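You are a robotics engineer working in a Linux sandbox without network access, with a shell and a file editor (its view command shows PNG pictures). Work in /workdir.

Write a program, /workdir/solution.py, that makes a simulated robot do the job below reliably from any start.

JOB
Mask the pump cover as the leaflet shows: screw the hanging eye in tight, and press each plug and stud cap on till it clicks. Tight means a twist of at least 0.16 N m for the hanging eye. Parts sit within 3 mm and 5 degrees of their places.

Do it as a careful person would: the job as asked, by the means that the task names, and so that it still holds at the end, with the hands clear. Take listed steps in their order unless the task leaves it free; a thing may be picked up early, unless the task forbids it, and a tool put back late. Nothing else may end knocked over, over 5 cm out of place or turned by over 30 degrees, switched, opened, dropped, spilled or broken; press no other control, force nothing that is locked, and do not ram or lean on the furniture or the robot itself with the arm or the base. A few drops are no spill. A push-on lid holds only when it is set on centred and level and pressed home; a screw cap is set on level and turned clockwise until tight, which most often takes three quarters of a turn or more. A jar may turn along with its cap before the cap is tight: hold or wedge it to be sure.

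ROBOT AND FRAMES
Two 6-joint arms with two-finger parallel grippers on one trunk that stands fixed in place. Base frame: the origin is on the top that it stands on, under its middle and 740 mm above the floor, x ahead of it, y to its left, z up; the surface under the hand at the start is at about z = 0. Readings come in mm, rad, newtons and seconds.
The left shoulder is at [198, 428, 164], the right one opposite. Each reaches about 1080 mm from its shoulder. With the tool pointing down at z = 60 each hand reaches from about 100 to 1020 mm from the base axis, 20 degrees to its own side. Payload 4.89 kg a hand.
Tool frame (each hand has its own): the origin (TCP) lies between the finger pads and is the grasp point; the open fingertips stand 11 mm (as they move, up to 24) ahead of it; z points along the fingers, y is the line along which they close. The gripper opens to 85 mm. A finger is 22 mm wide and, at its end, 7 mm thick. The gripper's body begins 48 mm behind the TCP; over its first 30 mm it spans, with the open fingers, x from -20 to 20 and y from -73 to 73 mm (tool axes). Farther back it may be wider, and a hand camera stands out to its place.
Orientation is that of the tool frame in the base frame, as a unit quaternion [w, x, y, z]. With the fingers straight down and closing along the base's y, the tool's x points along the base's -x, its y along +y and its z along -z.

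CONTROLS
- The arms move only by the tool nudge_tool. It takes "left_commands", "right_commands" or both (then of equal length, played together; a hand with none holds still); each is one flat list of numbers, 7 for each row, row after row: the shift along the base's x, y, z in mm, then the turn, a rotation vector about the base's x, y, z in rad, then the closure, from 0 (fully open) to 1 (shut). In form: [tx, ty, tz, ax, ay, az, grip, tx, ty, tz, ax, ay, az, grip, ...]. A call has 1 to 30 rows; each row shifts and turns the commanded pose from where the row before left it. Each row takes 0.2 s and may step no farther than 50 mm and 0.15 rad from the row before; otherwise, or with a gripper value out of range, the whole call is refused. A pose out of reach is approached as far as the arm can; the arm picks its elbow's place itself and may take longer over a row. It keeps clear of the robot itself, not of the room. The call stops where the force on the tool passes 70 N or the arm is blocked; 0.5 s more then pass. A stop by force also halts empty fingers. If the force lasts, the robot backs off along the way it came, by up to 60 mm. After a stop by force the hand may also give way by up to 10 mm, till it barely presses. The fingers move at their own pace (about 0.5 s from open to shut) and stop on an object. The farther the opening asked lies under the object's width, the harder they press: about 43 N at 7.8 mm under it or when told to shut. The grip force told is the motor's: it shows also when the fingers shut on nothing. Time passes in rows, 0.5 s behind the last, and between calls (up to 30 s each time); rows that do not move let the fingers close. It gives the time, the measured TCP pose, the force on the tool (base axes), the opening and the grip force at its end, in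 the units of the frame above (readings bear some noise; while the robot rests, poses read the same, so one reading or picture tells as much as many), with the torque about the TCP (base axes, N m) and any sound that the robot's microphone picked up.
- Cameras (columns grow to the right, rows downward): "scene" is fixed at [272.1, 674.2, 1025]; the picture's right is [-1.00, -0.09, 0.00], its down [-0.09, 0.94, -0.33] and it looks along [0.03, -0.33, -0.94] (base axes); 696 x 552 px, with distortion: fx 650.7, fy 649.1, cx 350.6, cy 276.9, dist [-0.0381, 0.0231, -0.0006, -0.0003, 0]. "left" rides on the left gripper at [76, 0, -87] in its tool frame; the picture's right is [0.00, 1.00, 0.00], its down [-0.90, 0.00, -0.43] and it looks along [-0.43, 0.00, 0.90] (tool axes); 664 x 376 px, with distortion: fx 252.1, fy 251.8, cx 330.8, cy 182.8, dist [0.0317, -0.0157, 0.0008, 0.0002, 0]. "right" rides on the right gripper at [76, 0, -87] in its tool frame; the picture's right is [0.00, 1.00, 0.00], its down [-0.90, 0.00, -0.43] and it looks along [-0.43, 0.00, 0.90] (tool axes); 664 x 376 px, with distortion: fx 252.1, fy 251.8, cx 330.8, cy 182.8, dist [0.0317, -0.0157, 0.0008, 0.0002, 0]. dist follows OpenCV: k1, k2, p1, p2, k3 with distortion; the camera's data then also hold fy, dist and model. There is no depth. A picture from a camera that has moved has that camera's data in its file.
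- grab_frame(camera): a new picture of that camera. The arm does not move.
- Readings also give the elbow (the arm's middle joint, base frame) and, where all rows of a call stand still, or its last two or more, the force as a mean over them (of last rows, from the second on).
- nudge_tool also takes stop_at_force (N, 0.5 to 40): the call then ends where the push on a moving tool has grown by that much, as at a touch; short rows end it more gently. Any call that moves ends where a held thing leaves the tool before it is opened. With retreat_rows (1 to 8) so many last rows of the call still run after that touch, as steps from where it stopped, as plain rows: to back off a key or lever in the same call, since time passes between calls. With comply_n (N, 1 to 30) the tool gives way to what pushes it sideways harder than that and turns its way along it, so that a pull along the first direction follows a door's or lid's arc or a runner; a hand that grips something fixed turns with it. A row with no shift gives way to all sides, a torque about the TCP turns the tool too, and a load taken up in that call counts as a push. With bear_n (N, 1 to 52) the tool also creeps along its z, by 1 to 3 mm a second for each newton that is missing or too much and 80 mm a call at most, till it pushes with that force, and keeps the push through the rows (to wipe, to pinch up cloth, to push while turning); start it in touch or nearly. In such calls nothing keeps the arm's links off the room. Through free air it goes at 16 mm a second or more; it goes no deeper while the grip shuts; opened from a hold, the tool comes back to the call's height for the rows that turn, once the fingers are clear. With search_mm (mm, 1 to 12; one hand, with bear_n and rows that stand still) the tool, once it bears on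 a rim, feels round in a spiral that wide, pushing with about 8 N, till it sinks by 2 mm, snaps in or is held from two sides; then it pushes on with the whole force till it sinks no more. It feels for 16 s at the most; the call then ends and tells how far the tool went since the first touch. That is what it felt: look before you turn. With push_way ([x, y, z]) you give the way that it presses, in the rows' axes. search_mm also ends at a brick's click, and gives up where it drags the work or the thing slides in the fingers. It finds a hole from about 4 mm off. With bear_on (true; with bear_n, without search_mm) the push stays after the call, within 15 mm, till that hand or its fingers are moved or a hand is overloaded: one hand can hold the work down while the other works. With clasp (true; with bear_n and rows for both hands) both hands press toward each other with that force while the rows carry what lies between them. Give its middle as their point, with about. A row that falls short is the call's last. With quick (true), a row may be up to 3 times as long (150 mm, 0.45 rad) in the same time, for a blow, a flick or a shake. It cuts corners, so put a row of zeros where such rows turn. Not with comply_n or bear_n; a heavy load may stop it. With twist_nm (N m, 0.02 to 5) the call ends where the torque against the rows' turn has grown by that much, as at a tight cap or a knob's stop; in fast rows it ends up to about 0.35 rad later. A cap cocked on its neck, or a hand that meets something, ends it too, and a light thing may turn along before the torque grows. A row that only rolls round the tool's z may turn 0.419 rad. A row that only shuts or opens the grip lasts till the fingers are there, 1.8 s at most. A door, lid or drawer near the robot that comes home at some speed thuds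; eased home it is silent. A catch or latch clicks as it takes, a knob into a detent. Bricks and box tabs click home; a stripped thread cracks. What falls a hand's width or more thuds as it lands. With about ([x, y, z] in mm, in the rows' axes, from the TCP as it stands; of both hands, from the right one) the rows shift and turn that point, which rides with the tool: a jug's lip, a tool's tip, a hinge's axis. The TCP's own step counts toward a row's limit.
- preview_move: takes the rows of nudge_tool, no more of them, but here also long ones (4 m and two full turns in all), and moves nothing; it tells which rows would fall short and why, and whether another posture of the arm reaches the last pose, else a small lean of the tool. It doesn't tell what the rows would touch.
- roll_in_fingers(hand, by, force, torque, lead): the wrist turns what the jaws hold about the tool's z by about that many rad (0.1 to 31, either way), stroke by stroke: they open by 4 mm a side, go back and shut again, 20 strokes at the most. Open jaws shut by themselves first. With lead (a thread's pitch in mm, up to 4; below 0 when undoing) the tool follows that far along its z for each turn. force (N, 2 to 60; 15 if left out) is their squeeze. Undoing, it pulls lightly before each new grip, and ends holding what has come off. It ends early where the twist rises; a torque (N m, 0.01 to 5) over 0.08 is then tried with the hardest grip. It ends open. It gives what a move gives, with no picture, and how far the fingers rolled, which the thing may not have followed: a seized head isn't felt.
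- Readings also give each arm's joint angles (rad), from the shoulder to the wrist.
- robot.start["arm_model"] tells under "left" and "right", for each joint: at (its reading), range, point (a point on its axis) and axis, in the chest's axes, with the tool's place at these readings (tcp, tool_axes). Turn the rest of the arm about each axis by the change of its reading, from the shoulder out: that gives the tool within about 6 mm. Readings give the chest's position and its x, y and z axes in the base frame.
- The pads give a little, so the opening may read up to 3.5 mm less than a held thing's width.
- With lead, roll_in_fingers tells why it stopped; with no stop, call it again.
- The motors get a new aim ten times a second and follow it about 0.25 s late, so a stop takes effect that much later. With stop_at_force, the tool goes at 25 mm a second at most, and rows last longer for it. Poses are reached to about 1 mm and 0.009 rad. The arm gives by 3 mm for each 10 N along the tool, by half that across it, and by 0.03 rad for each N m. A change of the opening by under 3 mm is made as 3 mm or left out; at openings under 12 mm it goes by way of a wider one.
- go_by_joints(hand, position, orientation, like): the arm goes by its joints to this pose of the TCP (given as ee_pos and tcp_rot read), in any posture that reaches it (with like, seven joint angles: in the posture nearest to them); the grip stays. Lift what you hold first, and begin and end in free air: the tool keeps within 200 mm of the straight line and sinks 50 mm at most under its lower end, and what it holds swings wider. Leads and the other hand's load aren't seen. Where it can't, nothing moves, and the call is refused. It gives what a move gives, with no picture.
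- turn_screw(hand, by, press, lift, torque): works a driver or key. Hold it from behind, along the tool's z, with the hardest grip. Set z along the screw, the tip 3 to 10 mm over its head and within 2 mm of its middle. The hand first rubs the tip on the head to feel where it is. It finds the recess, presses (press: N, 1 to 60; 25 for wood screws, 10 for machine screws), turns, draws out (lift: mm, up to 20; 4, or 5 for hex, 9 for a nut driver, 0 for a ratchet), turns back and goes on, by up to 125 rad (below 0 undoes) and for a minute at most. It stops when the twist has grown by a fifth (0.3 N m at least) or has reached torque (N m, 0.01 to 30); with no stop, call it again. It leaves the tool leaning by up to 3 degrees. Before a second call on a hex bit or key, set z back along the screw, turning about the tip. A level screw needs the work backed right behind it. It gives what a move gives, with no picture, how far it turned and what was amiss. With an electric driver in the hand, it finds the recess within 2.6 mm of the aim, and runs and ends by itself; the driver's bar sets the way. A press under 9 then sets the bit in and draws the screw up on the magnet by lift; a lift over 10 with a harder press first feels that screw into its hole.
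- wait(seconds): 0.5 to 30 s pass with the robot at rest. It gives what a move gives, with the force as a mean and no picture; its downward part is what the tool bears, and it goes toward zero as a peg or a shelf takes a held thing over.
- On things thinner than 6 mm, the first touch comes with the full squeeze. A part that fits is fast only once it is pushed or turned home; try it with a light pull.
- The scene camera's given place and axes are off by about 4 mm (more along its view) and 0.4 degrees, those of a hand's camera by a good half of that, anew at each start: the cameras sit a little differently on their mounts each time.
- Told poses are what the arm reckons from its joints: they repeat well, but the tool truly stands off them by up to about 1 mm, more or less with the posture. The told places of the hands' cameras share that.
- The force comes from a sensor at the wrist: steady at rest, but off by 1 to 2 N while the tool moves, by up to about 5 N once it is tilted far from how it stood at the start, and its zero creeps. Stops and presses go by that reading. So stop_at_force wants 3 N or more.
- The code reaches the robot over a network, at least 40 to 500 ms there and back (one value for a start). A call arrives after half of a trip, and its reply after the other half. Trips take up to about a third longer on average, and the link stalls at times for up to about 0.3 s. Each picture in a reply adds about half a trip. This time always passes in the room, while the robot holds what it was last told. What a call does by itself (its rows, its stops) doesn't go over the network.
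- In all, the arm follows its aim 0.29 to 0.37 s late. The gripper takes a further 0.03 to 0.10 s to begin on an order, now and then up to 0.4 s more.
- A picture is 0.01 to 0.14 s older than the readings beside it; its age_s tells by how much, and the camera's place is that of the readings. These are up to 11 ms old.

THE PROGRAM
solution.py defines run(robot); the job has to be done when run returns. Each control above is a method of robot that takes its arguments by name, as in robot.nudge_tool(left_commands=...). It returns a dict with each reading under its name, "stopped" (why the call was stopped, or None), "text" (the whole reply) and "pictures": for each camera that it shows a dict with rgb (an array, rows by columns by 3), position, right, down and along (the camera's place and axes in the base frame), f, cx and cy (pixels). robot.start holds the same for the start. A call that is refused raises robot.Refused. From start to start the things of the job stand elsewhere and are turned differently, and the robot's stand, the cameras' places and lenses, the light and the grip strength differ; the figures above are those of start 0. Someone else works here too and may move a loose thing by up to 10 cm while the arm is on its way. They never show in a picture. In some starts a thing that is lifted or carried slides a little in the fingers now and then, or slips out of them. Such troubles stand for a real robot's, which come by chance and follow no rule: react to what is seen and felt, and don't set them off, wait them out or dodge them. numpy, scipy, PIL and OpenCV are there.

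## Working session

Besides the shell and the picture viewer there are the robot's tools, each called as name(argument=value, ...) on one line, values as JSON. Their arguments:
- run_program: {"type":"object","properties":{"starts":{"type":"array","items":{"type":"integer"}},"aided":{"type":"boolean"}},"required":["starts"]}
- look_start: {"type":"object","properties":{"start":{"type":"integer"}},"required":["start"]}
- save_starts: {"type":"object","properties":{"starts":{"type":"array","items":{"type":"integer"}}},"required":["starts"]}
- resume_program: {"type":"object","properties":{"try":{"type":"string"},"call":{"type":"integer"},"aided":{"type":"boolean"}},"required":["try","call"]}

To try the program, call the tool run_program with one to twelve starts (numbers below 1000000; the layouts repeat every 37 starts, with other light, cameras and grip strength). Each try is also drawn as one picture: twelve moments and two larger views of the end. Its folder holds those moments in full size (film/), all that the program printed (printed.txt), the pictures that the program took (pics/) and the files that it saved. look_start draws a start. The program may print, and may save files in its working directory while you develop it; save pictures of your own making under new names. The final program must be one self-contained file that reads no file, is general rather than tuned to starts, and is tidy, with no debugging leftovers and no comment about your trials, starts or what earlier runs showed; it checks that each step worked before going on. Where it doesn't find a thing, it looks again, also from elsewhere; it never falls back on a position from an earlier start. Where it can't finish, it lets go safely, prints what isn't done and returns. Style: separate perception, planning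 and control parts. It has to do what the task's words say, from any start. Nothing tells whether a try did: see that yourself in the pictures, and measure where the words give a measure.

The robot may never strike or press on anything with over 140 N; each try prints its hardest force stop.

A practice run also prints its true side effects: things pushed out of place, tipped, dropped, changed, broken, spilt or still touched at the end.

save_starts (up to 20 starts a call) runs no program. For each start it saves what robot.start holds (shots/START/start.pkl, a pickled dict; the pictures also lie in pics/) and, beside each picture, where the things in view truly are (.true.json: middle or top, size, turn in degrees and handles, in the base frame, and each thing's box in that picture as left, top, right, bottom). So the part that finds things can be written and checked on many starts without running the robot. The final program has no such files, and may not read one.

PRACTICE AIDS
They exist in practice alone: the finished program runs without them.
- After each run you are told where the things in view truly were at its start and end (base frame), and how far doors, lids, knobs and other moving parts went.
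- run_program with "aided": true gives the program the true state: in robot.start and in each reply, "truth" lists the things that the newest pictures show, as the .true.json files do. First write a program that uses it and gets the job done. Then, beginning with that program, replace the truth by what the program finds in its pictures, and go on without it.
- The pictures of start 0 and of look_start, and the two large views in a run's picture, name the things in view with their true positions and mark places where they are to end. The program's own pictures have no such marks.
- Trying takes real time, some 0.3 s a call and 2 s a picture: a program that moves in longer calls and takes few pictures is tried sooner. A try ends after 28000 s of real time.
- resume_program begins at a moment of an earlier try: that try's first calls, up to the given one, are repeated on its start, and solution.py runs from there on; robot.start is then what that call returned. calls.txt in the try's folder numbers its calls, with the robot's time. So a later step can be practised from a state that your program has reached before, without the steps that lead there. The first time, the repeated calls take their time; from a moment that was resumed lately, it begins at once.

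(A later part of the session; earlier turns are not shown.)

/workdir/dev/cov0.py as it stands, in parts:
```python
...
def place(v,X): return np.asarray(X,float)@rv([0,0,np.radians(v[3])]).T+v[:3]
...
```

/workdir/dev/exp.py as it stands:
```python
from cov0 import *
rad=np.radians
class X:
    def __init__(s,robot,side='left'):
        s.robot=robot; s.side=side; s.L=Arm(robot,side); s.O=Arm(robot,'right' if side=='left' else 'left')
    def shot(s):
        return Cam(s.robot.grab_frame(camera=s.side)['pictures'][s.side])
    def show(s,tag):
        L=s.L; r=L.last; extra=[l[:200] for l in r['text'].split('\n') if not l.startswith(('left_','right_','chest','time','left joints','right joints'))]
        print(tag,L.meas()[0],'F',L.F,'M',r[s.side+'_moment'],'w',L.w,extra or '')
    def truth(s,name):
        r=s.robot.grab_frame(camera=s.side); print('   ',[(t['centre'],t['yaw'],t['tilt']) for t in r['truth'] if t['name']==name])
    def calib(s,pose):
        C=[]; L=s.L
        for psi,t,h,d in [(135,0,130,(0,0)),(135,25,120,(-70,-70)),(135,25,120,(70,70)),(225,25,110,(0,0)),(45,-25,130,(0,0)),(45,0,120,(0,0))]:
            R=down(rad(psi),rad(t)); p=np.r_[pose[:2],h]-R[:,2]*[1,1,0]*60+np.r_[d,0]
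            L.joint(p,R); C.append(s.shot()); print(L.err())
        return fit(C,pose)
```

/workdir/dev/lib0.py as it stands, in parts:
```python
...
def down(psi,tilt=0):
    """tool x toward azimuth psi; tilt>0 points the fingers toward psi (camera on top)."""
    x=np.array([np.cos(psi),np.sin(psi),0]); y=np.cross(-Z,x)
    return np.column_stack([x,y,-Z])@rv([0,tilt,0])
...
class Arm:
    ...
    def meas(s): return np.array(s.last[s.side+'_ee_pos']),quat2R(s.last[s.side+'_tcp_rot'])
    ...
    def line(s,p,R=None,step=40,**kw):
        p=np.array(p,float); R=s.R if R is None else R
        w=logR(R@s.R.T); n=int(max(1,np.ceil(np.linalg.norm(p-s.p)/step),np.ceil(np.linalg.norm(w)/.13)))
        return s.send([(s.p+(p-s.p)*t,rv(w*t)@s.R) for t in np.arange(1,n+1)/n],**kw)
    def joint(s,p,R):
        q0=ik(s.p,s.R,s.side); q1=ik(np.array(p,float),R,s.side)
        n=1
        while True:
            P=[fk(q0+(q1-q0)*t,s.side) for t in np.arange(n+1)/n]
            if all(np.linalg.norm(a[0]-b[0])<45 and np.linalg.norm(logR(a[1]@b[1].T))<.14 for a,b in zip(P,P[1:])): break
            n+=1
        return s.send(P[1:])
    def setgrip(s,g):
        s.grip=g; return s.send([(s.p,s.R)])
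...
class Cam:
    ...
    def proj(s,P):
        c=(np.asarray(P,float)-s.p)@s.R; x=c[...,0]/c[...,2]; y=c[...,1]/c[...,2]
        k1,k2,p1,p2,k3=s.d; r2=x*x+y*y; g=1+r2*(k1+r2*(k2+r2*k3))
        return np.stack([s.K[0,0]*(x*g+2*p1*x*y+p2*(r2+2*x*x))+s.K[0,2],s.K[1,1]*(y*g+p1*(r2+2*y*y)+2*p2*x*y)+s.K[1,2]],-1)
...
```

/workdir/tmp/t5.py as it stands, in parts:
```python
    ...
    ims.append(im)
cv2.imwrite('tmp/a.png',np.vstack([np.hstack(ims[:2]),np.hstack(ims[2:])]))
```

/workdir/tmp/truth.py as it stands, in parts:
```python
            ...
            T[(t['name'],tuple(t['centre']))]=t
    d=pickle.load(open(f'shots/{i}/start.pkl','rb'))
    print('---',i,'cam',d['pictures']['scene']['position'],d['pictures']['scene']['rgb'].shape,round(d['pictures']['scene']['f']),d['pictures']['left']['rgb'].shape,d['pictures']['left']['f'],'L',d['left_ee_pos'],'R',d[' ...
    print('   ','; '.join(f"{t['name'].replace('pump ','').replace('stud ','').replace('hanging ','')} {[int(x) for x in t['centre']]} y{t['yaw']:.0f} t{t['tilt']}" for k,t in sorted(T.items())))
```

run_program(starts=[13], aided=true)

```text
start 13: the program ran to its end; ended at 82 s after 41 calls; force stops 0; side effects: mask eye is still touched; picture: runs/009_start13/film.png
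truly, at the start (base frame, mm): pump cover middle [247.0, 247.0, 25.0], turned -135.0 degrees; large plug middle [338.0, 535.0, 17.0], turned 55.0 degrees; small plug middle [333.0, 121.0, 7.0], turned 25.0 degrees; small plug middle [438.0, 300.0, 7.0], turned -76.0 degrees; stud cap middle [76.0, 21.0, 7.0], turned -130.0 degrees; stud cap middle [173.0, 26.0, 7.0], turned 129.0 degrees; stud cap middle [127.0, -24.0, 7.0], turned 54.0 degrees; stud cap middle [146.0, 285.0, 7.0], turned 9.0 degrees; hanging eye middle [383.0, 224.0, 8.0], turned 118.0 degrees; leaflet middle [483.0, 39.0, 133.0], turned -143.0 degrees; plug block middle [396.0, 410.0, 11.0], turned -135.0 degrees
truly, at the end (base frame, mm): pump cover middle [250.0, 246.0, 25.0], turned -135.0 degrees; large plug middle [338.0, 535.0, 17.0], turned 55.0 degrees; small plug middle [333.0, 121.0, 7.0], turned 25.0 degrees; small plug middle [438.0, 300.0, 7.0], turned -76.0 degrees; stud cap middle [76.0, 21.0, 7.0], turned -130.0 degrees; stud cap middle [173.0, 26.0, 7.0], turned 129.0 degrees; stud cap middle [127.0, -24.0, 7.0], turned 54.0 degrees; stud cap middle [146.0, 285.0, 7.0], turned 9.0 degrees; hanging eye middle [287.0, 210.0, 50.0], turned -43.0 degrees; plug block middle [396.0, 410.0, 11.0], turned -135.0 degrees; leaflet middle [483.0, 39.0, 133.0], turned -143.0 degrees; peg board middle [64.0, 121.0, 11.0], turned -129.0 degrees
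.4, 0.01, -0.44] w 52.5 ['stops so far: 1']
    [([383.0, 224.0, 8.0], 118.0, 100)]
STOP stopped in row 11 (left hand): the force on the tool changed by as much as was asked; the commanded pose now lies on the row's line, as far along as the tool got
touch [399.9 233.   21.7] F [ 3.7 -3.4  3.4] M [0.42, -0.01, -0.45] w 52.5 ['stops so far: 1', "stopped in row 11 (left hand): the force on the tool changed by as much as was asked; the commanded pose now lies on the row's line, as far along as the tool got"]
up [399.6 232.8  23.5] F [ 3.8 -3.2  2.6] M [0.42, -0.01, -0.45] w 52.5 ['stops so far: 1']
grip [399.7 232.8  23.5] F [ 4.  -3.1  2.4] M [0.42, 0.02, -0.47] w 35.9 ['stops so far: 1']
    [([383.0, 224.0, 8.0], 118.0, 100)]
    [([383.0, 224.0, 128.0], 118.0, 100)]
lift [399.5 232.8 143.4] F [ 4.2 -3.5  1.6] M [0.43, 0.07, -0.5] w 35.9 ['the right forearm leant on something, up to 5 N', 'stops so far: 1']
[ 0.001 -0.001  1.   ]
[284.02  211.174   0.301]
[-0.193  0.026  0.     2.366  1.611  1.129 -2.734]
above [297.5 223.7  76.3] F [ 4.2 -2.4  2.4] M [0.47, 0.03, -0.44] w 35.9 ['stops so far: 1']
    [([284.0, 210.0, 60.0], -45.0, 0)]
(array([ 0.4, -0.6,  0.1]), array([-0.   ,  0.003,  0.003])) [284.381 210.544  60.445]
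  in [297.5 223.7  75.1] F [ 4.2 -2.5  2.8] M [0.5, 0.0, -0.45] w 35.9 ['stops so far: 1']
  in [297.6 223.8  73.9] F [ 3.9 -2.4  2.7] M [0.48, -0.02, -0.42] w 35.9 ['stops so far: 1']
  in [297.2 223.8  73. ] F [ 4.1 -2.4  3. ] M [0.51, -0.02, -0.44] w 35.9 ['stops so far: 1']
  in [297.3 223.7  71.6] F [ 3.7 -2.5  2.6] M [0.5, -0.03, -0.41] w 35.9 ['stops so far: 1']
  in [297.3 223.6  70.8] F [ 3.9 -2.3  2.4] M [0.46, 0.0, -0.41] w 35.9 ['stops so far: 1']
  in [297.3 223.6  70.7] F [ 4.  -2.2  2.4] M [0.45, 0.02, -0.42] w 35.9 ['stops so far: 1']
  in [297.3 223.6  69.5] F [ 4.  -2.1  2.2] M [0.44, 0.03, -0.41] w 35.9 ['stops so far: 1']
  in [297.4 223.8  68.2] F [ 4.1 -2.2  2.3] M [0.45, 0.03, -0.42] w 35.9 ['stops so far: 1']
  in [297.1 223.5  67.1] F [ 3.6 -2.5  2.5] M [0.49, -0.03, -0.4] w 35.9 ['stops so far: 1']
  in [297.4 223.8  65.9] F [ 3.6 -2.1  3.4] M [0.48, -0.05, -0.41] w 35.9 ['stops so far: 1']
  in [297.5 223.8  65.9] F [ 2.9 -2.6  7.4] M [0.45, -0.02, -0.41] w 35.9 ['stops so far: 1']
    [([284.0, 211.0, 50.0], -45.0, 0)]
search [299.3 223.2  63.6] F [ 0.2  7.9 10.9] M [0.48, 0.3, -0.59] w 35.9 ['the left tool went since the first touch: [1.9, -0.9, -2.3]', 'stops so far: 1']
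    [([287.0, 210.0, 50.0], -43.0, 0)]
```

```bash
cd /workdir; d=$(ls -d runs/* | tail -1); head -12 $d/printed.txt | cut -c1-300; tail -22 $d/calls.txt | head -18
```

```text
STOP stopped in row 5 (right hand): the arm was blocked; the commanded pose is now the measured one
(array([-0.3,  0.1,  0.2]), array([-0.002,  0.001, -0.001]))
(array([-0.2, -0.2, -0.8]), array([ 0.003, -0.004,  0.   ]))
(array([ 0.6,  0.6, -0.5]), array([-0.004,  0.004,  0.002]))
(array([ 0.6,  0.7, -0.2]), array([-0.001,  0.002,  0.003]))
(array([0.4, 0.4, 0.2]), array([ 0.003,  0.001, -0.003]))
(array([0.5, 0.1, 0.6]), array([-0.003,  0.003,  0.001]))
cover [ 247.783  247.487    0.301 -135.061] cal [-1.132 -1.006  2.462  0.163  0.139  0.185] 0.2601537779047846
pre [399.9 232.7  30.3] F [ 4.  -3.1  2.5] M [0.4, 0.01, -0.44] w 52.5 ['stops so far: 1']
    [([383.0, 224.0, 8.0], 118.0, 100)]
STOP stopped in row 11 (left hand): the force on the tool changed by as much as was asked; the commanded pose now lies on the row's line, as far along as the tool got
touch [399.9 233.   21.7] F [ 3.7 -3.4  3.4] M [0.42, -0.01, -0.45] w 52.5 ['stops so far: 1', "stopped in row 11 (left hand): the force on the tool changed by as much as was asked; the commanded pose now lies on the row's line, as far along as the tool got"]
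20 38.0 s nudge_tool
21 39.7 s nudge_tool
22 40.0 s grab_frame
23 41.8 s nudge_tool
24 42.2 s grab_frame
25 47.8 s nudge_tool
26 49.2 s nudge_tool
27 49.6 s grab_frame
28 51.0 s nudge_tool
29 52.2 s nudge_tool
30 53.4 s nudge_tool
31 54.6 s nudge_tool
32 55.9 s nudge_tool
33 57.1 s nudge_tool
34 58.3 s nudge_tool
35 59.5 s nudge_tool
36 60.7 s nudge_tool
37 61.9 s nudge_tool
```

View /workdir/runs/009_start13/film.png

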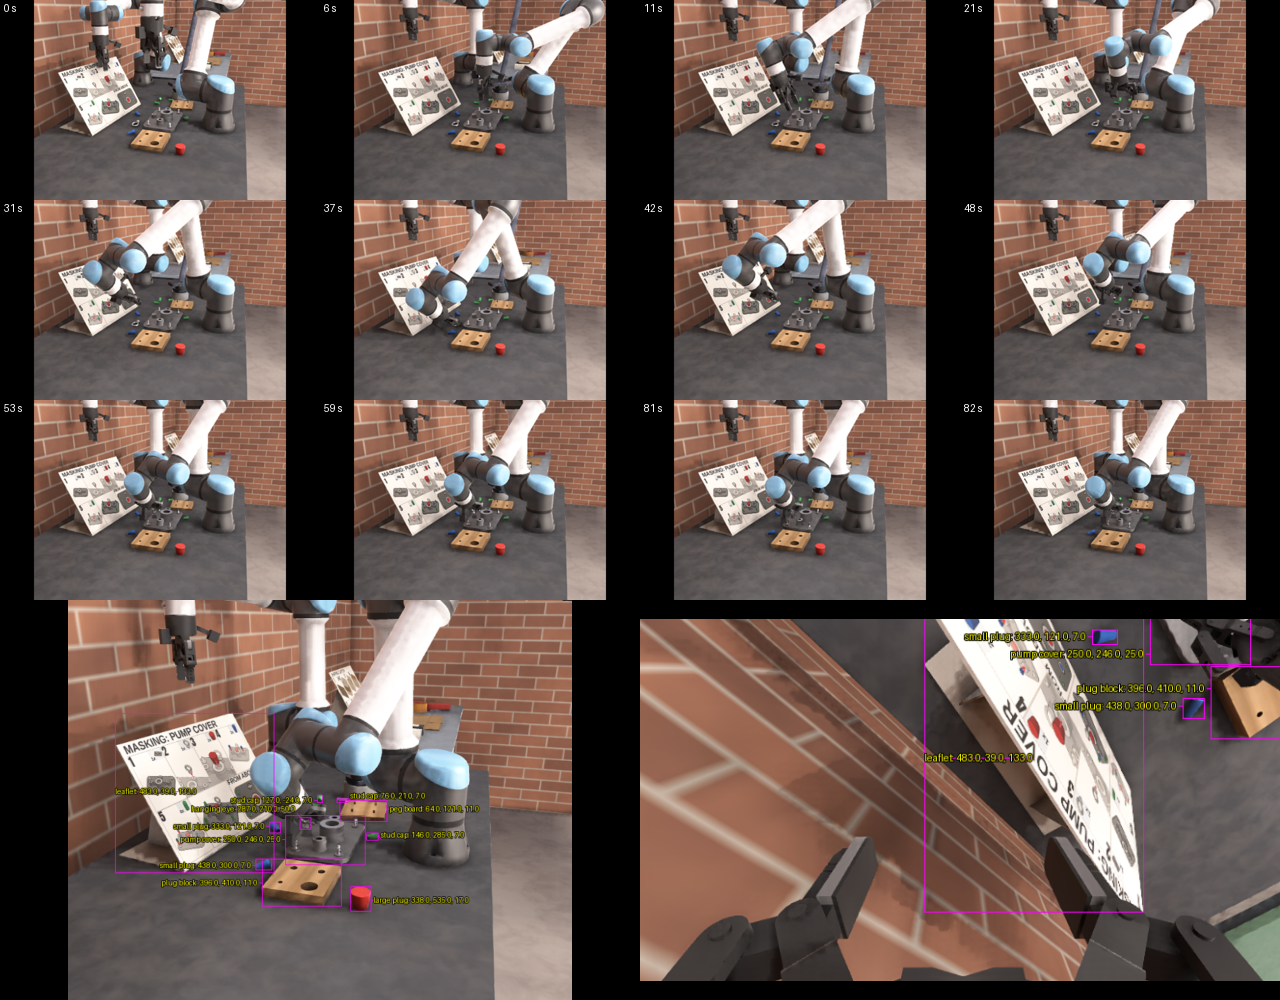

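```bash
cd /workdir
cat > solution.py <<'E'
import sys; sys.path.insert(0,'/workdir/dev')
from exp import *
def run(robot):
    x=X(robot); L=x.L; show=x.show; truth=x.truth
    L.grip=1; show('start'); L.line(L.p+[0,0,.3]); L.setgrip(1-52/85.3); show('rel'); truth('hanging eye')
    L.line(L.p-L.R[:,2]*40+[0,0,30]); truth('hanging eye')
    T=np.array([284.02,211.17,0]); R=down(rad(135))
    L.grip=1-35/85.3
    L.joint(T+[0,0,140],R); truth('hanging eye')
    L.line(T+[0,0,58-12+24.5]); show('at'); truth('hanging eye')
    L.setgrip(1); show('grip'); truth('hanging eye')
    for k in range(3):
        L.last=robot.roll_in_fingers(hand='left',by=20,force=15,torque=.25,lead=1.25); show('roll'); print(L.last['text'].split('\n')[-6:],L.last['left_tcp_rot'],L.q, L.last['time']); truth('hanging eye'); truth('pump cover')
        if L.last['stopped']: break
E
```

```text
(no output)
```

resume_program(try="009_start13", call=38, aided=true)

```text
start 13: the program ran to its end; ended at 278 s after 20 calls; force stops 0; side effects: none; picture: runs/010_start13/film.png
truly, at the start (base frame, mm): pump cover middle [247.0, 247.0, 25.0], turned -135.0 degrees; large plug middle [338.0, 535.0, 17.0], turned 55.0 degrees; small plug middle [333.0, 121.0, 7.0], turned 25.0 degrees; small plug middle [438.0, 300.0, 7.0], turned -76.0 degrees; stud cap middle [76.0, 21.0, 7.0], turned -130.0 degrees; stud cap middle [173.0, 26.0, 7.0], turned 129.0 degrees; stud cap middle [127.0, -24.0, 7.0], turned 54.0 degrees; stud cap middle [146.0, 285.0, 7.0], turned 9.0 degrees; hanging eye middle [383.0, 224.0, 8.0], turned 118.0 degrees; leaflet middle [483.0, 39.0, 133.0], turned -143.0 degrees; plug block middle [396.0, 410.0, 11.0], turned -135.0 degrees
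truly, at the end (base frame, mm): pump cover middle [247.0, 248.0, 25.0], turned -135.0 degrees; large plug middle [338.0, 535.0, 17.0], turned 55.0 degrees; small plug middle [333.0, 121.0, 7.0], turned 25.0 degrees; small plug middle [438.0, 300.0, 7.0], turned -76.0 degrees; stud cap middle [76.0, 21.0, 7.0], turned -130.0 degrees; stud cap middle [146.0, 285.0, 7.0], turned 9.0 degrees; hanging eye middle [284.0, 211.0, 50.0], turned -75.0 degrees; plug block middle [396.0, 410.0, 11.0], turned -135.0 degrees; peg board middle [64.0, 121.0, 11.0], turned -129.0 degrees; leaflet middle [483.0, 39.0, 133.0], turned -143.0 degrees
start [297.7 224.   66.1] F [ 2.9 -2.6  7.4] M [0.45, -0.02, -0.41] w 35.9 ['stops so far: 1']
rel [297.6 224.   66. ] F [ 3.7 -2.3  2.9] M [0.45, 0.0, -0.39] w 51.5 ['stops so far: 1']
    [([284.0, 211.0, 50.0], -45.0, 0)]
    [([284.0, 211.0, 50.0], -45.0, 0)]
    [([284.0, 211.0, 50.0], -45.0, 0)]
at [283.3 212.   70.1] F [-0.2  0.1  0.2] M [-0.02, -0.03, 0.01] w 34.8 ['stops so far: 1']
    [([284.0, 211.0, 50.0], -45.0, 0)]
grip [283.2 212.   70.2] F [-0.5 -0.4  0.3] M [0.01, -0.05, 0.01] w 8.1 ['stops so far: 1']
    [([284.0, 211.0, 50.0], -45.0, 0)]
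roll [283.8 210.6  68.4] F [-0.2  0.2  0.1] M [-0.03, -0.02, 0.0] w 14.3 ['stops so far: 1', 'fingers rolled: 14.661', 'strokes: 6']
['right_elbow: [64.8, -410.1, 588.9]', 'chest position: [-0.1, -0.0, 163.8]', 'chest axes: [[1.0, 0.0, 0.0], [0.0, 1.0, 0.0], [0.0, 0.0, 1.0]]', 'stops so far: 1', 'fingers rolled: 14.661', 'strokes: 6'] [-0.003, 0.992, 0.128, 0.005] [ 0.307 -0.274  0.     2.581  2.313  1.58  -2.578] 141.2
    [([284.0, 211.0, 49.0], -165.0, 0)]
    [([247.0, 248.0, 25.0], -135.0, 0)]
roll [283.4 210.7  66.7] F [-0.1  0.1 -0.1] M [-0.01, -0.03, 0.0] w 14.3 ['stops so far: 1', 'fingers rolled: 15.708', 'strokes: 6']
['right_elbow: [64.8, -410.1, 588.9]', 'chest position: [-0.1, -0.0, 163.8]', 'chest axes: [[1.0, 0.0, 0.0], [0.0, 1.0, 0.0], [0.0, 0.0, 1.0]]', 'stops so far: 1', 'fingers rolled: 15.708', 'strokes: 6'] [-0.001, 0.992, 0.129, 0.005] [ 0.305 -0.272  0.     2.588  2.325  1.578 -2.578] 210.1
    [([284.0, 211.0, 49.0], -165.0, 0)]
    [([247.0, 248.0, 25.0], -135.0, 0)]
roll [283.8 210.8  67.2] F [-0.1  0.2 -0.1] M [-0.02, -0.04, 0.0] w 14.8 ['stops so far: 1', 'fingers rolled: 10.961', 'strokes: 6']
['right_elbow: [64.8, -410.1, 588.9]', 'chest position: [-0.1, -0.0, 163.8]', 'chest axes: [[1.0, 0.0, 0.0], [0.0, 1.0, 0.0], [0.0, 0.0, 1.0]]', 'stops so far: 1', 'fingers rolled: 10.961', 'strokes: 6'] [0.004, 0.61, 0.792, -0.001] [ 0.295 -0.278  0.     2.588  2.318  1.567 -1.016] 276.6
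    [([284.0, 211.0, 50.0], -75.0, 0)]
    [([247.0, 248.0, 25.0], -135.0, 0)]
```

```bash
cd /workdir
cat > solution.py <<'E'
import sys; sys.path.insert(0,'/workdir/dev')
from exp import *
def run(robot):
    x=X(robot); L=x.L; show=x.show; truth=x.truth
    L.grip=1; show('start'); L.line(L.p+[0,0,.3]); L.setgrip(1-52/85.3); show('rel')
    L.line(L.p-L.R[:,2]*40+[0,0,30])
    T=np.array([284.02,211.17,0]); R=down(rad(135))
    op=1-50/85.3; L.grip=op
    L.joint(T+[0,0,140],R)
    L.line(T+[0,0,58-12+24.5]); show('at'); print(L.q)
    for k in range(14):
        L.setgrip(1); show('grip')
        L.last=robot.nudge_tool(left_commands=[0,0,-.625/12,0,0,-np.pi/12,1]*12,twist_nm=.1); show('turn'); print('   ',L.q[6],L.last['time'])
        if L.last['stopped']: break
        L.last=robot.nudge_tool(left_commands=[0,0,0,0,0,0,op]+[0,0,0,0,0,np.pi/8,op]*8); truth('hanging eye')
    truth('hanging eye')
    for k in range(25):
        L.last=robot.nudge_tool(left_commands=[0,0,0,0,0,-.02,1]+[0,0,0,0,0,0,1]*2); print('  t',L.last['left_moment'],L.F,L.w,L.q[6],[l for l in L.last['text'].split('\n') if 'heard' in l])
        if abs(L.last['left_moment'][2])>.45: break
    truth('hanging eye');truth('pump cover')
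    L.last=robot.nudge_tool(left_commands=[0,0,0,0,0,0,op]+[0,0,30,0,0,0,op]*2); truth('hanging eye')
E
```

```text
(no output)
```

resume_program(try="009_start13", call=38, aided=true)

```text
start 13: the program ran to its end; ended at 188 s after 62 calls; force stops 1, the hardest at 70 N; side effects: none; picture: runs/011_start13/film.png
truly, at the start (base frame, mm): pump cover middle [247.0, 247.0, 25.0], turned -135.0 degrees; large plug middle [338.0, 535.0, 17.0], turned 55.0 degrees; small plug middle [333.0, 121.0, 7.0], turned 25.0 degrees; small plug middle [438.0, 300.0, 7.0], turned -76.0 degrees; stud cap middle [76.0, 21.0, 7.0], turned -130.0 degrees; stud cap middle [173.0, 26.0, 7.0], turned 129.0 degrees; stud cap middle [127.0, -24.0, 7.0], turned 54.0 degrees; stud cap middle [146.0, 285.0, 7.0], turned 9.0 degrees; hanging eye middle [383.0, 224.0, 8.0], turned 118.0 degrees; leaflet middle [483.0, 39.0, 133.0], turned -143.0 degrees; plug block middle [396.0, 410.0, 11.0], turned -135.0 degrees
truly, at the end (base frame, mm): pump cover middle [245.0, 247.0, 25.0], turned -136.0 degrees; large plug middle [338.0, 535.0, 17.0], turned 55.0 degrees; small plug middle [333.0, 121.0, 7.0], turned 25.0 degrees; small plug middle [438.0, 300.0, 7.0], turned -76.0 degrees; stud cap middle [76.0, 21.0, 7.0], turned -130.0 degrees; stud cap middle [173.0, 26.0, 7.0], turned 129.0 degrees; stud cap middle [127.0, -24.0, 7.0], turned 54.0 degrees; stud cap middle [146.0, 285.0, 7.0], turned 9.0 degrees; hanging eye middle [281.0, 210.0, 45.0], turned -46.0 degrees; plug block middle [396.0, 410.0, 11.0], turned -135.0 degrees; leaflet middle [483.0, 39.0, 133.0], turned -143.0 degrees; peg board middle [64.0, 121.0, 11.0], turned -129.0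 degrees
.1] M [0.12, 0.04, 0.03] w 8.1 ['stops so far: 1']
turn [283.7 209.7  63.6] F [3.4 1.3 1.3] M [0.01, -0.02, 0.02] w 8.1 ['stops so far: 1']
    -3.06 126.5
    [([283.0, 210.0, 46.0], -13.0, 0)]
grip [282.8 209.8  63.6] F [-0.5  3.3  3. ] M [0.11, 0.0, -0.02] w 8.1 ['stops so far: 1']
turn [283.2 209.8  63. ] F [-2.3  0.4  6. ] M [0.0, 0.01, 0.04] w 8.1 ['stops so far: 1']
    -3.065 137.3
    [([283.0, 210.0, 46.0], 167.0, 0)]
grip [283.3 209.7  62.7] F [-1.1  0.6  5. ] M [0.13, -0.03, -0.01] w 8.1 ['stops so far: 1']
turn [281.6 209.8  62.6] F [-4.9  3.   6.6] M [0.03, 0.01, 0.03] w 8.1 ['stops so far: 1']
    -3.065 147.7
    [([282.0, 210.0, 45.0], -13.0, 0)]
STOP stopped in row 1 (left hand): the force on the tool passed its limit at 70 N (the readings are from after the stop); the commanded pose is now the measured one
grip [282.6 209.2  62.1] F [-1.5 -0.4  0.3] M [0.13, -0.06, 0.0] w 8.1 ['stops so far: 2, the hardest at 70 N', 'stopped in row 1 (left hand): the force on the tool passed its limit at 70 N (the readings are from after the stop); the commanded pose is now the measured one']
turn [282.5 208.8  62. ] F [-0.4  0.   0.2] M [0.12, -0.04, -0.16] w 8.1 ['stops so far: 2, the hardest at 70 N', 'stopped in row 3 (left hand): the torque grew by the amount asked; the commanded pose is now the measured one']
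    -0.201 154.6
    [([281.0, 210.0, 45.0], -28.0, 0)]
  t [0.05, -0.06, 0.15] [-0.3 -0.5 -0.2] 8.1 -0.195 []
  t [0.07, -0.07, 0.15] [-0.6 -0.7 -0.3] 8.1 -0.218 []
  t [0.04, -0.05, 0.18] [-0.5 -0.5  0. ] 8.1 -0.239 []
  t [0.01, -0.03, 0.18] [-0.3 -0.3 -0.2] 8.1 -0.251 []
  t [0.01, 0.0, 0.2] [-0.1 -0.3 -0.3] 8.1 -0.274 []
  t [0.05, -0.05, 0.2] [-0.5 -0.6 -0.1] 8.1 -0.293 []
  t [-0.01, -0.02, 0.22] [-0.3 -0.2 -0.3] 8.1 -0.312 []
  t [-0.03, -0.03, 0.23] [-0.3 -0.1  0.2] 8.1 -0.332 []
  t [-0.01, 0.01, 0.25] [-0.1 -0.3 -0.1] 8.1 -0.351 []
  t [0.04, -0.04, 0.27] [-0.4 -0.6  0. ] 8.1 -0.37 []
  t [0.02, -0.05, 0.27] [-0.5 -0.4 -0.5] 8.1 -0.394 []
  t [-0.07, -0.06, 0.29] [-0.6  0.1 -0.4] 8.1 -0.412 []
  t [0.05, -0.07, 0.29] [-0.7 -0.7 -0.4] 8.1 -0.429 []
  t [0.0, -0.03, 0.29] [-0.5 -0.3 -0.2] 8.1 -0.454 []
  t [0.02, -0.03, 0.28] [-0.5 -0.5 -0.3] 8.1 -0.471 []
  t [0.05, -0.04, 0.29] [-0.5 -0.8  0.2] 8.1 -0.489 []
  t [0.0, -0.03, 0.28] [-0.4 -0.5  0. ] 8.1 -0.508 []
  t [-0.01, -0.07, 0.69] [-0.7 -0.9 -0.2] 8.3 -0.524 []
    [([281.0, 210.0, 45.0], -46.0, 0)]
    [([245.0, 247.0, 25.0], -136.0, 0)]
    [([281.0, 210.0, 45.0], -46.0, 0)]
```

```bash
cd /workdir; d=$(ls -d runs/* | tail -1); cat $d/printed.txt | sed "s/\['stops so far: 1'\]//" | cut -c1-220 | head -40
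```

```text
start [297.7 224.   66.1] F [ 2.9 -2.6  7.4] M [0.45, -0.02, -0.41] w 35.9 
rel [297.6 224.   66. ] F [ 3.5 -2.3  3. ] M [0.46, -0.03, -0.37] w 51.5 
at [283.1 212.   69.7] F [-0.2  0.2 -0.1] M [-0.02, -0.03, 0.0] w 48.9 
[ 0.295 -0.283  0.     2.58   2.295  1.569 -0.492]
grip [283.  211.9  69.7] F [ 0.  -0.2  0.1] M [0.0, -0.02, 0.0] w 8.1 
turn [285.6 210.1  69. ] F [ 8.3  2.5 -0.1] M [-0.13, 0.12, 0.04] w 8.1 ['left hand out of reach, approached as far as the arm can: row 11 (row 11: joint 6 at its end (1 is at the shoulder); short by 1.0 mm and 0.262 rad
    -3.068 79.5
    [([284.0, 211.0, 49.0], 167.0, 0)]
grip [283.1 210.9  68.6] F [ 1.2  5.1 -0.3] M [0.12, -0.01, 0.0] w 8.1 
turn [285.  209.8  68.1] F [4.1 5.  1.1] M [-0.19, -0.11, 0.02] w 8.1 
    -3.06 89.3
    [([284.0, 210.0, 49.0], -13.0, 0)]
grip [282.9 210.6  67.2] F [1.6 5.5 0.2] M [0.11, 0.0, 0.01] w 8.1 
turn [285.  209.9  66.3] F [ 5.8  3.2 -0.4] M [0.01, -0.03, 0.03] w 8.1 
    -3.061 98.7
    [([284.0, 210.0, 48.0], 167.0, 0)]
grip [283.1 210.7  66.3] F [0.5 4.2 0.5] M [0.11, -0.05, 0.02] w 8.1 
turn [284.8 210.   65.6] F [5.5 5.  2.4] M [-0.08, 0.06, 0.02] w 8.1 
    -3.06 108.3
    [([284.0, 210.0, 48.0], -13.0, 0)]
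grip [283.4 210.5  64.8] F [ 1.1  5.6 -0.2] M [0.08, -0.03, 0.02] w 8.1 
turn [284.3 210.2  64.3] F [3.9 1.  0. ] M [-0.04, -0.04, 0.03] w 8.1 
    -3.063 117.6
    [([284.0, 210.0, 47.0], 167.0, 0)]
grip [283.1 209.9  64.5] F [-0.1  4.6  2.1] M [0.12, 0.04, 0.03] w 8.1 
turn [283.7 209.7  63.6] F [3.4 1.3 1.3] M [0.01, -0.02, 0.02] w 8.1 
    -3.06 126.5
    [([283.0, 210.0, 46.0], -13.0, 0)]
grip [282.8 209.8  63.6] F [-0.5  3.3  3. ] M [0.11, 0.0, -0.02] w 8.1 
turn [283.2 209.8  63. ] F [-2.3  0.4  6. ] M [0.0, 0.01, 0.04] w 8.1 
    -3.065 137.3
    [([283.0, 210.0, 46.0], 167.0, 0)]
grip [283.3 209.7  62.7] F [-1.1  0.6  5. ] M [0.13, -0.03, -0.01] w 8.1 
turn [281.6 209.8  62.6] F [-4.9  3.   6.6] M [0.03, 0.01, 0.03] w 8.1 
    -3.065 147.7
    [([282.0, 210.0, 45.0], -13.0, 0)]
STOP stopped in row 1 (left hand): the force on the tool passed its limit at 70 N (the readings are from after the stop); the commanded pose is now the measured one
grip [282.6 209.2  62.1] F [-1.5 -0.4  0.3] M [0.13, -0.06, 0.0] w 8.1 ['stops so far: 2, the hardest at 70 N', 'stopped in row 1 (left hand): the force on the tool passed its limit at 70 N (the readings are from after t
turn [282.5 208.8  62. ] F [-0.4  0.   0.2] M [0.12, -0.04, -0.16] w 8.1 ['stops so far: 2, the hardest at 70 N', 'stopped in row 3 (left hand): the torque grew by the amount asked; the commanded pose is now the measured
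    -0.201 154.6
```

```bash
cd /workdir
cat > solution.py <<'E'
import sys; sys.path.insert(0,'/workdir/dev')
from exp import *
def run(robot):
    x=X(robot); L=x.L; show=x.show
    def truth(name):
        r=robot.grab_frame(camera='left'); print('   ',[(t['centre'],t['tilt']) for t in r['truth'] if t['name']==name and t['centre'][0]>250])
    x.O.line(x.O.p+[0,-60,200])
    cov,cal=x.calib(np.array([332,190,0,129.3]))
    def pick(X,az,el,off,openw,g=1):
        R=down(rad(az+180),rad(45)); up=np.array([np.cos(rad(az))*np.cos(rad(el)),np.sin(rad(az))*np.cos(rad(el)),np.sin(rad(el))])
        corner=np.array(X)+up*off; corner[2]=1.
        p=corner-24.4*R[:,2]+11*R[:,0]
        L.grip=1-openw/85.3
        L.line(L.p*[1,1,0]+[0,0,160]); L.joint(p+[0,0,100],R); L.line(p+[0,0,6]); L.line(p); show('pre')
        L.setgrip(g); show('grip'); pm,Rm=L.meas()
        L.line(L.p+[0,0,100]); truth('stud cap'); show('lift')
        return Rm.T@(np.array(X)-pm),Rm.T@up
    o,a=pick((287.9,367.7,7),270.9,0,6,34); print(o,a)
    R=down(rad(45),rad(-45));T=place(cov,[84.9,-50.3,0]); print(T)
    p=T+[0,0,39+14.25]-R@o
    L.joint(p+[0,0,70],R); L.line(p); show('above'); truth('stud cap'); print(L.meas()[0]+L.meas()[1]@o)
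    for k in range(9):
        L.line(L.p-[0,0,2]); show('  in')
        if L.F[2]>8: break
    truth('stud cap'); L.setgrip(.65); show('rel'); L.line(L.p-R[:,2]*30+[0,0,10]); truth('stud cap')
    L.line(L.p*[1,1,0]+[0,0,140]); L.grip=1; R=down(rad(135)); p=np.r_[T[:2],50+24.5]
    L.joint(p+[0,0,50],R); L.line(p); show('over')
    for k in range(20):
        L.line(L.p-[0,0,1.5]); show('  press')
        if L.F[2]>50 or 'snap' in L.last['text']: break
    L.line(L.p+[0,0,60]); truth('stud cap')
    # large plug
    L.grip=1-58/85.3; R=down(rad(135)); p=np.array([456.4,269.3,23+22.5])
    L.joint(p+[0,0,100],R); L.line(p); L.setgrip(1); show('grip'); L.line(p+[0,0,100]); truth('large plug')
    T=place(cov,[0,-11.8,0]); p=T+[0,0,45.5+53]; L.joint(p+[0,0,40],R); L.line(p); truth('large plug')
    for k in range(20):
        L.line(L.p-[0,0,2]); show('  in')
        if L.F[2]>50 or 'snap' in L.last['text']: break
    truth('large plug')
    L.setgrip(.3); L.line(L.p+[0,0,60]); truth('large plug')
E
```

```text
(no output)
```

run_program(starts=[1], aided=true)

```text
start 1: the program ran to its end; ended at 88 s after 71 calls; force stops 0; side effects: none; picture: runs/012_start1/film.png
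truly, at the start (base frame, mm): pump cover middle [332.0, 190.0, 25.0], turned 129.0 degrees; large plug middle [456.0, 269.0, 17.0], turned 113.0 degrees; small plug middle [356.0, 357.0, 7.0], turned 5.0 degrees; small plug middle [206.0, 317.0, 7.0], turned -70.0 degrees; stud cap middle [126.0, 178.0, 7.0], turned 21.0 degrees; stud cap middle [217.0, 271.0, 7.0], turned -111.0 degrees; stud cap middle [120.0, 226.0, 7.0], turned -132.0 degrees; stud cap middle [288.0, 367.0, 7.0], turned -89.0 degrees; hanging eye middle [427.0, 415.0, 8.0], turned 96.0 degrees; leaflet middle [504.0, -2.0, 133.0], turned -136.0 degrees; peg board middle [159.0, 103.0, 11.0], turned -135.0 degrees
truly, at the end (base frame, mm): pump cover middle [332.0, 190.0, 25.0], turned 129.0 degrees; large plug middle [341.0, 198.0, 53.0], turned 113.0 degrees; small plug middle [356.0, 357.0, 7.0], turned 5.0 degrees; small plug middle [206.0, 317.0, 7.0], turned -70.0 degrees; stud cap middle [126.0, 178.0, 7.0], turned 21.0 degrees; stud cap middle [217.0, 271.0, 7.0], turned -111.0 degrees; stud cap middle [120.0, 226.0, 7.0], turned -132.0 degrees; stud cap middle [316.0, 289.0, 30.0], turned 48.0 degrees; hanging eye middle [427.0, 415.0, 8.0], turned 96.0 degrees; peg board middle [159.0, 103.0, 11.0], turned -135.0 degrees; leaflet middle [504.0, -2.0, 133.0], turned -136.0 degrees; plug block middle [533.0, 388.0, 11.0], turned -145.0 degrees
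.0], 1)]
[316.485 287.924  54.425]
  in [331.5 302.1  67.9] F [-0.6  0.2  0.3] M [0.0, -0.08, 0.12] w 14.0 
  in [331.6 302.   65.9] F [-0.8  0.5  0.1] M [-0.07, -0.08, 0.16] w 14.0 
  in [331.9 302.   64.1] F [-0.7  1.2  0.9] M [-0.16, 0.02, 0.17] w 14.0 
  in [331.9 302.4  63.7] F [-1.8  1.4  6.4] M [-0.13, 0.06, 0.14] w 14.0 
  in [331.6 302.4  63.4] F [-1.8  4.4 13.6] M [-0.12, 0.2, 0.08] w 14.0 
    [([317.0, 289.0, 48.0], 2)]
rel [331.5 302.3  60.4] F [-0.4  0.5  0.4] M [-0.04, -0.09, 0.14] w 30.0 
    [([316.0, 289.0, 31.0], 0)]
over [317.  287.8  75.1] F [ 0.2 -0.1  1.1] M [0.01, 0.04, 0.0] w 0.0 
  press [317.  287.7  74.1] F [ 0.2 -0.2  0.8] M [0.01, 0.03, 0.01] w 0.0 
  press [317.  287.7  72. ] F [0.1 0.8 0.4] M [-0.12, 0.01, 0.01] w 0.0 
  press [317.  287.6  71. ] F [0.2 0.9 0.5] M [-0.14, 0.04, 0.01] w 0.0 
  press [317.1 287.7  69.3] F [0.2 0.  0.7] M [0.0, 0.04, 0.01] w 0.0 
  press [317.4 287.8  69.1] F [0.  0.  3.1] M [0.02, 0.06, 0.01] w 0.0 
  press [317.8 287.7  68.9] F [-1.1  0.5  8.8] M [0.0, 0.11, 0.02] w 0.0 
  press [317.9 287.7  68.9] F [-2.8  0.3 12.3] M [0.01, 0.18, 0.02] w 0.0 
  press [317.8 287.4  68.8] F [-1.4  1.  14.6] M [0.05, 0.16, 0.01] w 0.0 
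  press [318.  287.8  68.6] F [-4.5 -1.7 21.1] M [0.01, 0.14, 0.02] w 0.0 
  press [318.  287.5  68.5] F [-4.7  0.8 23.5] M [0.08, 0.13, 0.01] w 0.0 
  press [317.2 287.5  67.8] F [-8.   0.  27.5] M [0.15, 0.16, 0.01] w 0.0 ['heard: snap']
    [([316.0, 289.0, 30.0], 0)]
grip [456.6 269.2  47.2] F [0.1 0.  0.3] M [-0.01, 0.02, 0.0] w 36.3 
    [([457.0, 269.0, 116.0], 0)]
    [([341.0, 198.0, 69.0], 0)]
  in [341.7 197.6  98. ] F [-0.5  0.9 -0.5] M [-0.14, -0.06, 0.0] w 37.4 
  in [341.9 197.6  95.8] F [-0.3  0.7 -0.8] M [-0.11, -0.03, 0.01] w 37.4 
  in [342.  197.7  93.6] F [-0.5 -0.3 -0.4] M [0.04, -0.08, -0.01] w 37.4 
  in [341.7 197.8  91.6] F [-0.3  0.1 -0.3] M [-0.01, -0.06, -0.01] w 37.4 
  in [341.8 197.5  89.6] F [0.3 0.4 0.5] M [-0.07, 0.05, 0.0] w 37.4 
  in [342.1 197.5  87.6] F [ 0.1  0.6 -0.5] M [-0.09, 0.01, 0.0] w 37.4 
  in [341.6 197.6  85.5] F [-1.   0.8 -0.2] M [-0.05, 0.02, 0.01] w 37.4 
  in [341.4 197.6  84.2] F [-1.   0.1  1.8] M [0.01, -0.06, 0.01] w 37.4 
  in [341.5 197.5  84.1] F [-1.5  0.7  5.4] M [-0.04, -0.01, 0.01] w 37.4 
  in [341.6 197.5  83.9] F [-2.7  0.9 10.9] M [0.02, 0.05, 0.01] w 37.4 
  in [341.4 198.   83.1] F [-5.8  2.8 15.5] M [-0.03, 0.09, 0.01] w 37.4 ['heard: snap']
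    [([341.0, 198.0, 53.0], 0)]
    [([341.0, 198.0, 53.0], 0)]
```

```bash
cd /workdir; d=$(ls -d runs/* | tail -1); cat $d/printed.txt | sed 's/ M \[[^]]*\]//' | cut -c1-140 | sed -n '7,42p'
```

```text
cover [331.903 190.525   0.328 129.548] cal [-3.06  -0.585  0.113 -0.046 -0.103  0.062] 0.32835497363880006
pre [288.4 352.1  26.7] F [-0.6 -0.6  0.5] w 33.9 
grip [288.4 352.1  26.7] F [-0.6 -0.6  0.5] w 10.9 
    [([288.0, 367.0, 107.0], 90)]
lift [288.5 352.1 126.5] F [-1.1 -0.8 -0.5] w 10.9 
[-2.882 -0.29  24.966] [-0.707 -0.    -0.707]
[316.631 288.018   0.328]
above [330.7 301.6  70. ] F [-0.8  0.9  0. ] w 12.9 
    [([316.0, 287.0, 54.0], 1)]
[316.485 287.924  54.425]
  in [331.5 302.1  67.9] F [-0.6  0.2  0.3] w 14.0 
  in [331.6 302.   65.9] F [-0.8  0.5  0.1] w 14.0 
  in [331.9 302.   64.1] F [-0.7  1.2  0.9] w 14.0 
  in [331.9 302.4  63.7] F [-1.8  1.4  6.4] w 14.0 
  in [331.6 302.4  63.4] F [-1.8  4.4 13.6] w 14.0 
    [([317.0, 289.0, 48.0], 2)]
rel [331.5 302.3  60.4] F [-0.4  0.5  0.4] w 30.0 
    [([316.0, 289.0, 31.0], 0)]
over [317.  287.8  75.1] F [ 0.2 -0.1  1.1] w 0.0 
  press [317.  287.7  74.1] F [ 0.2 -0.2  0.8] w 0.0 
  press [317.  287.7  72. ] F [0.1 0.8 0.4] w 0.0 
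  press [317.  287.6  71. ] F [0.2 0.9 0.5] w 0.0 
  press [317.1 287.7  69.3] F [0.2 0.  0.7] w 0.0 
  press [317.4 287.8  69.1] F [0.  0.  3.1] w 0.0 
  press [317.8 287.7  68.9] F [-1.1  0.5  8.8] w 0.0 
  press [317.9 287.7  68.9] F [-2.8  0.3 12.3] w 0.0 
  press [317.8 287.4  68.8] F [-1.4  1.  14.6] w 0.0 
  press [318.  287.8  68.6] F [-4.5 -1.7 21.1] w 0.0 
  press [318.  287.5  68.5] F [-4.7  0.8 23.5] w 0.0 
  press [317.2 287.5  67.8] F [-8.   0.  27.5] w 0.0 ['heard: snap']
    [([316.0, 289.0, 30.0], 0)]
grip [456.6 269.2  47.2] F [0.1 0.  0.3] w 36.3 
    [([457.0, 269.0, 116.0], 0)]
    [([341.0, 198.0, 69.0], 0)]
  in [341.7 197.6  98. ] F [-0.5  0.9 -0.5] w 37.4 
  in [341.9 197.6  95.8] F [-0.3  0.7 -0.8] w 37.4 
```

```bash
cd /workdir
python3 - <<'E'
import sys; sys.path.insert(0,'/workdir/dev')
from lib0 import *
ims=[]
for i in (0,4,7,8,12,14):
    d=pickle.load(open(f'shots/{i}/start.pkl','rb')); c=Cam(d['pictures']['scene'])
    m=1 if abs(d['left_ee_pos'][1])>abs(d['right_ee_pos'][1]) else -1
    u,v=np.meshgrid(np.arange(-700,1100,3.),np.arange(750,-450,-3.))
    X=np.stack([(u+v)/2**.5,m*(u-v)/2**.5,0*u],-1)
    uv=c.proj(X).astype(np.float32); im=cv2.remap(c.rgb[...,::-1],uv[...,0],uv[...,1],cv2.INTER_LINEAR)
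    for y in range(-400,751,100): cv2.line(im,(0,(750-y)//3),(12,(750-y)//3),(0,255,255)); cv2.putText(im,str(y),(14,(750-y)//3+3),0,.35,(0,255,255))
    for y in (500,550,-340): cv2.line(im,(0,(750-y)//3),(600,(750-y)//3),(255,255,0))
    for x in range(-600,1100,200): cv2.putText(im,str(x),((x+700)//3,395),0,.35,(0,255,255))
    ims.append(im)
cv2.imwrite('tmp/a.png',np.vstack([np.hstack(ims[:3]),np.hstack(ims[3:])]))
ims=[]
for i in (1,2,7,8,22,26,29,20):
    d=pickle.load(open(f'shots/{i}/start.pkl','rb')); c=Cam(d['pictures']['scene'])
    h=c.p*[1,1,0]; h/=np.linalg.norm(h); e=np.cross(Z,h)
    u,v=np.meshgrid(np.arange(-170,170,1.5),np.arange(520,-60,-1.5))
    X=u[...,None]*e+v[...,None]*Z
    uv=c.proj(X).astype(np.float32); im=cv2.remap(c.rgb[...,::-1],uv[...,0],uv[...,1],cv2.INTER_LINEAR)
    im=(255*(im/255.)**.7).astype(np.uint8)
    for y in range(0,501,100): cv2.putText(im,'- '+str(y),(0,int((520-y)/1.5)+3),0,.35,(0,255,255))
    cv2.line(im,(113,0),(113,400),(255,255,0)); cv2.putText(im,f'{i} {c.p.round()}',(0,380),0,.35,(0,255,255))
    ims.append(im)
a=cv2.imread('tmp/a.png'); b=np.hstack(ims); b=np.pad(b,((0,0),(0,max(0,a.shape[1]-b.shape[1])),(0,0)))[:,:a.shape[1]]
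cv2.imwrite('tmp/a.png',np.vstack([a,b]))
for i in range(37):
    if i==31: continue
    d=pickle.load(open(f'shots/{i}/start.pkl','rb')); c=Cam(d['pictures']['scene']); t=(100-c.p[2])/c.R[2,2]
    print(i,(c.p+t*c.R[:,2]).round()[:2],end='; ')
E
```

```text
0 [302. 348.]; 1 [467. 397.]; 2 [361. 319.]; 3 [331. 324.]; 4 [ 204. -142.]; 5 [230. 155.]; 6 [ 424. -222.]; 7 [205. 300.]; 8 [ 242. -359.]; 9 [336. 345.]; 10 [ 146. -181.]; 11 [236. 344.]; 12 [341. 197.]; 13 [261. 228.]; 14 [ 406. -337.]; 15 [268. 400.]; 16 [215. 350.]; 17 [ 186. -195.]; 18 [297. 302.]; 19 [299. 322.]; 20 [285. 402.]; 21 [294. 296.]; 22 [ 268. -212.]; 23 [245. 325.]; 24 [241. 216.]; 25 [340. 204.]; 26 [ 272. -312.]; 27 [ 241. -300.]; 28 [271. 323.]; 29 [ 268. -305.]; 30 [271. 227.]; 32 [264. 262.]; 33 [271. 147.]; 34 [ 197. -300.]; 35 [ 175. -323.]; 36 [349. 243.]; 
```

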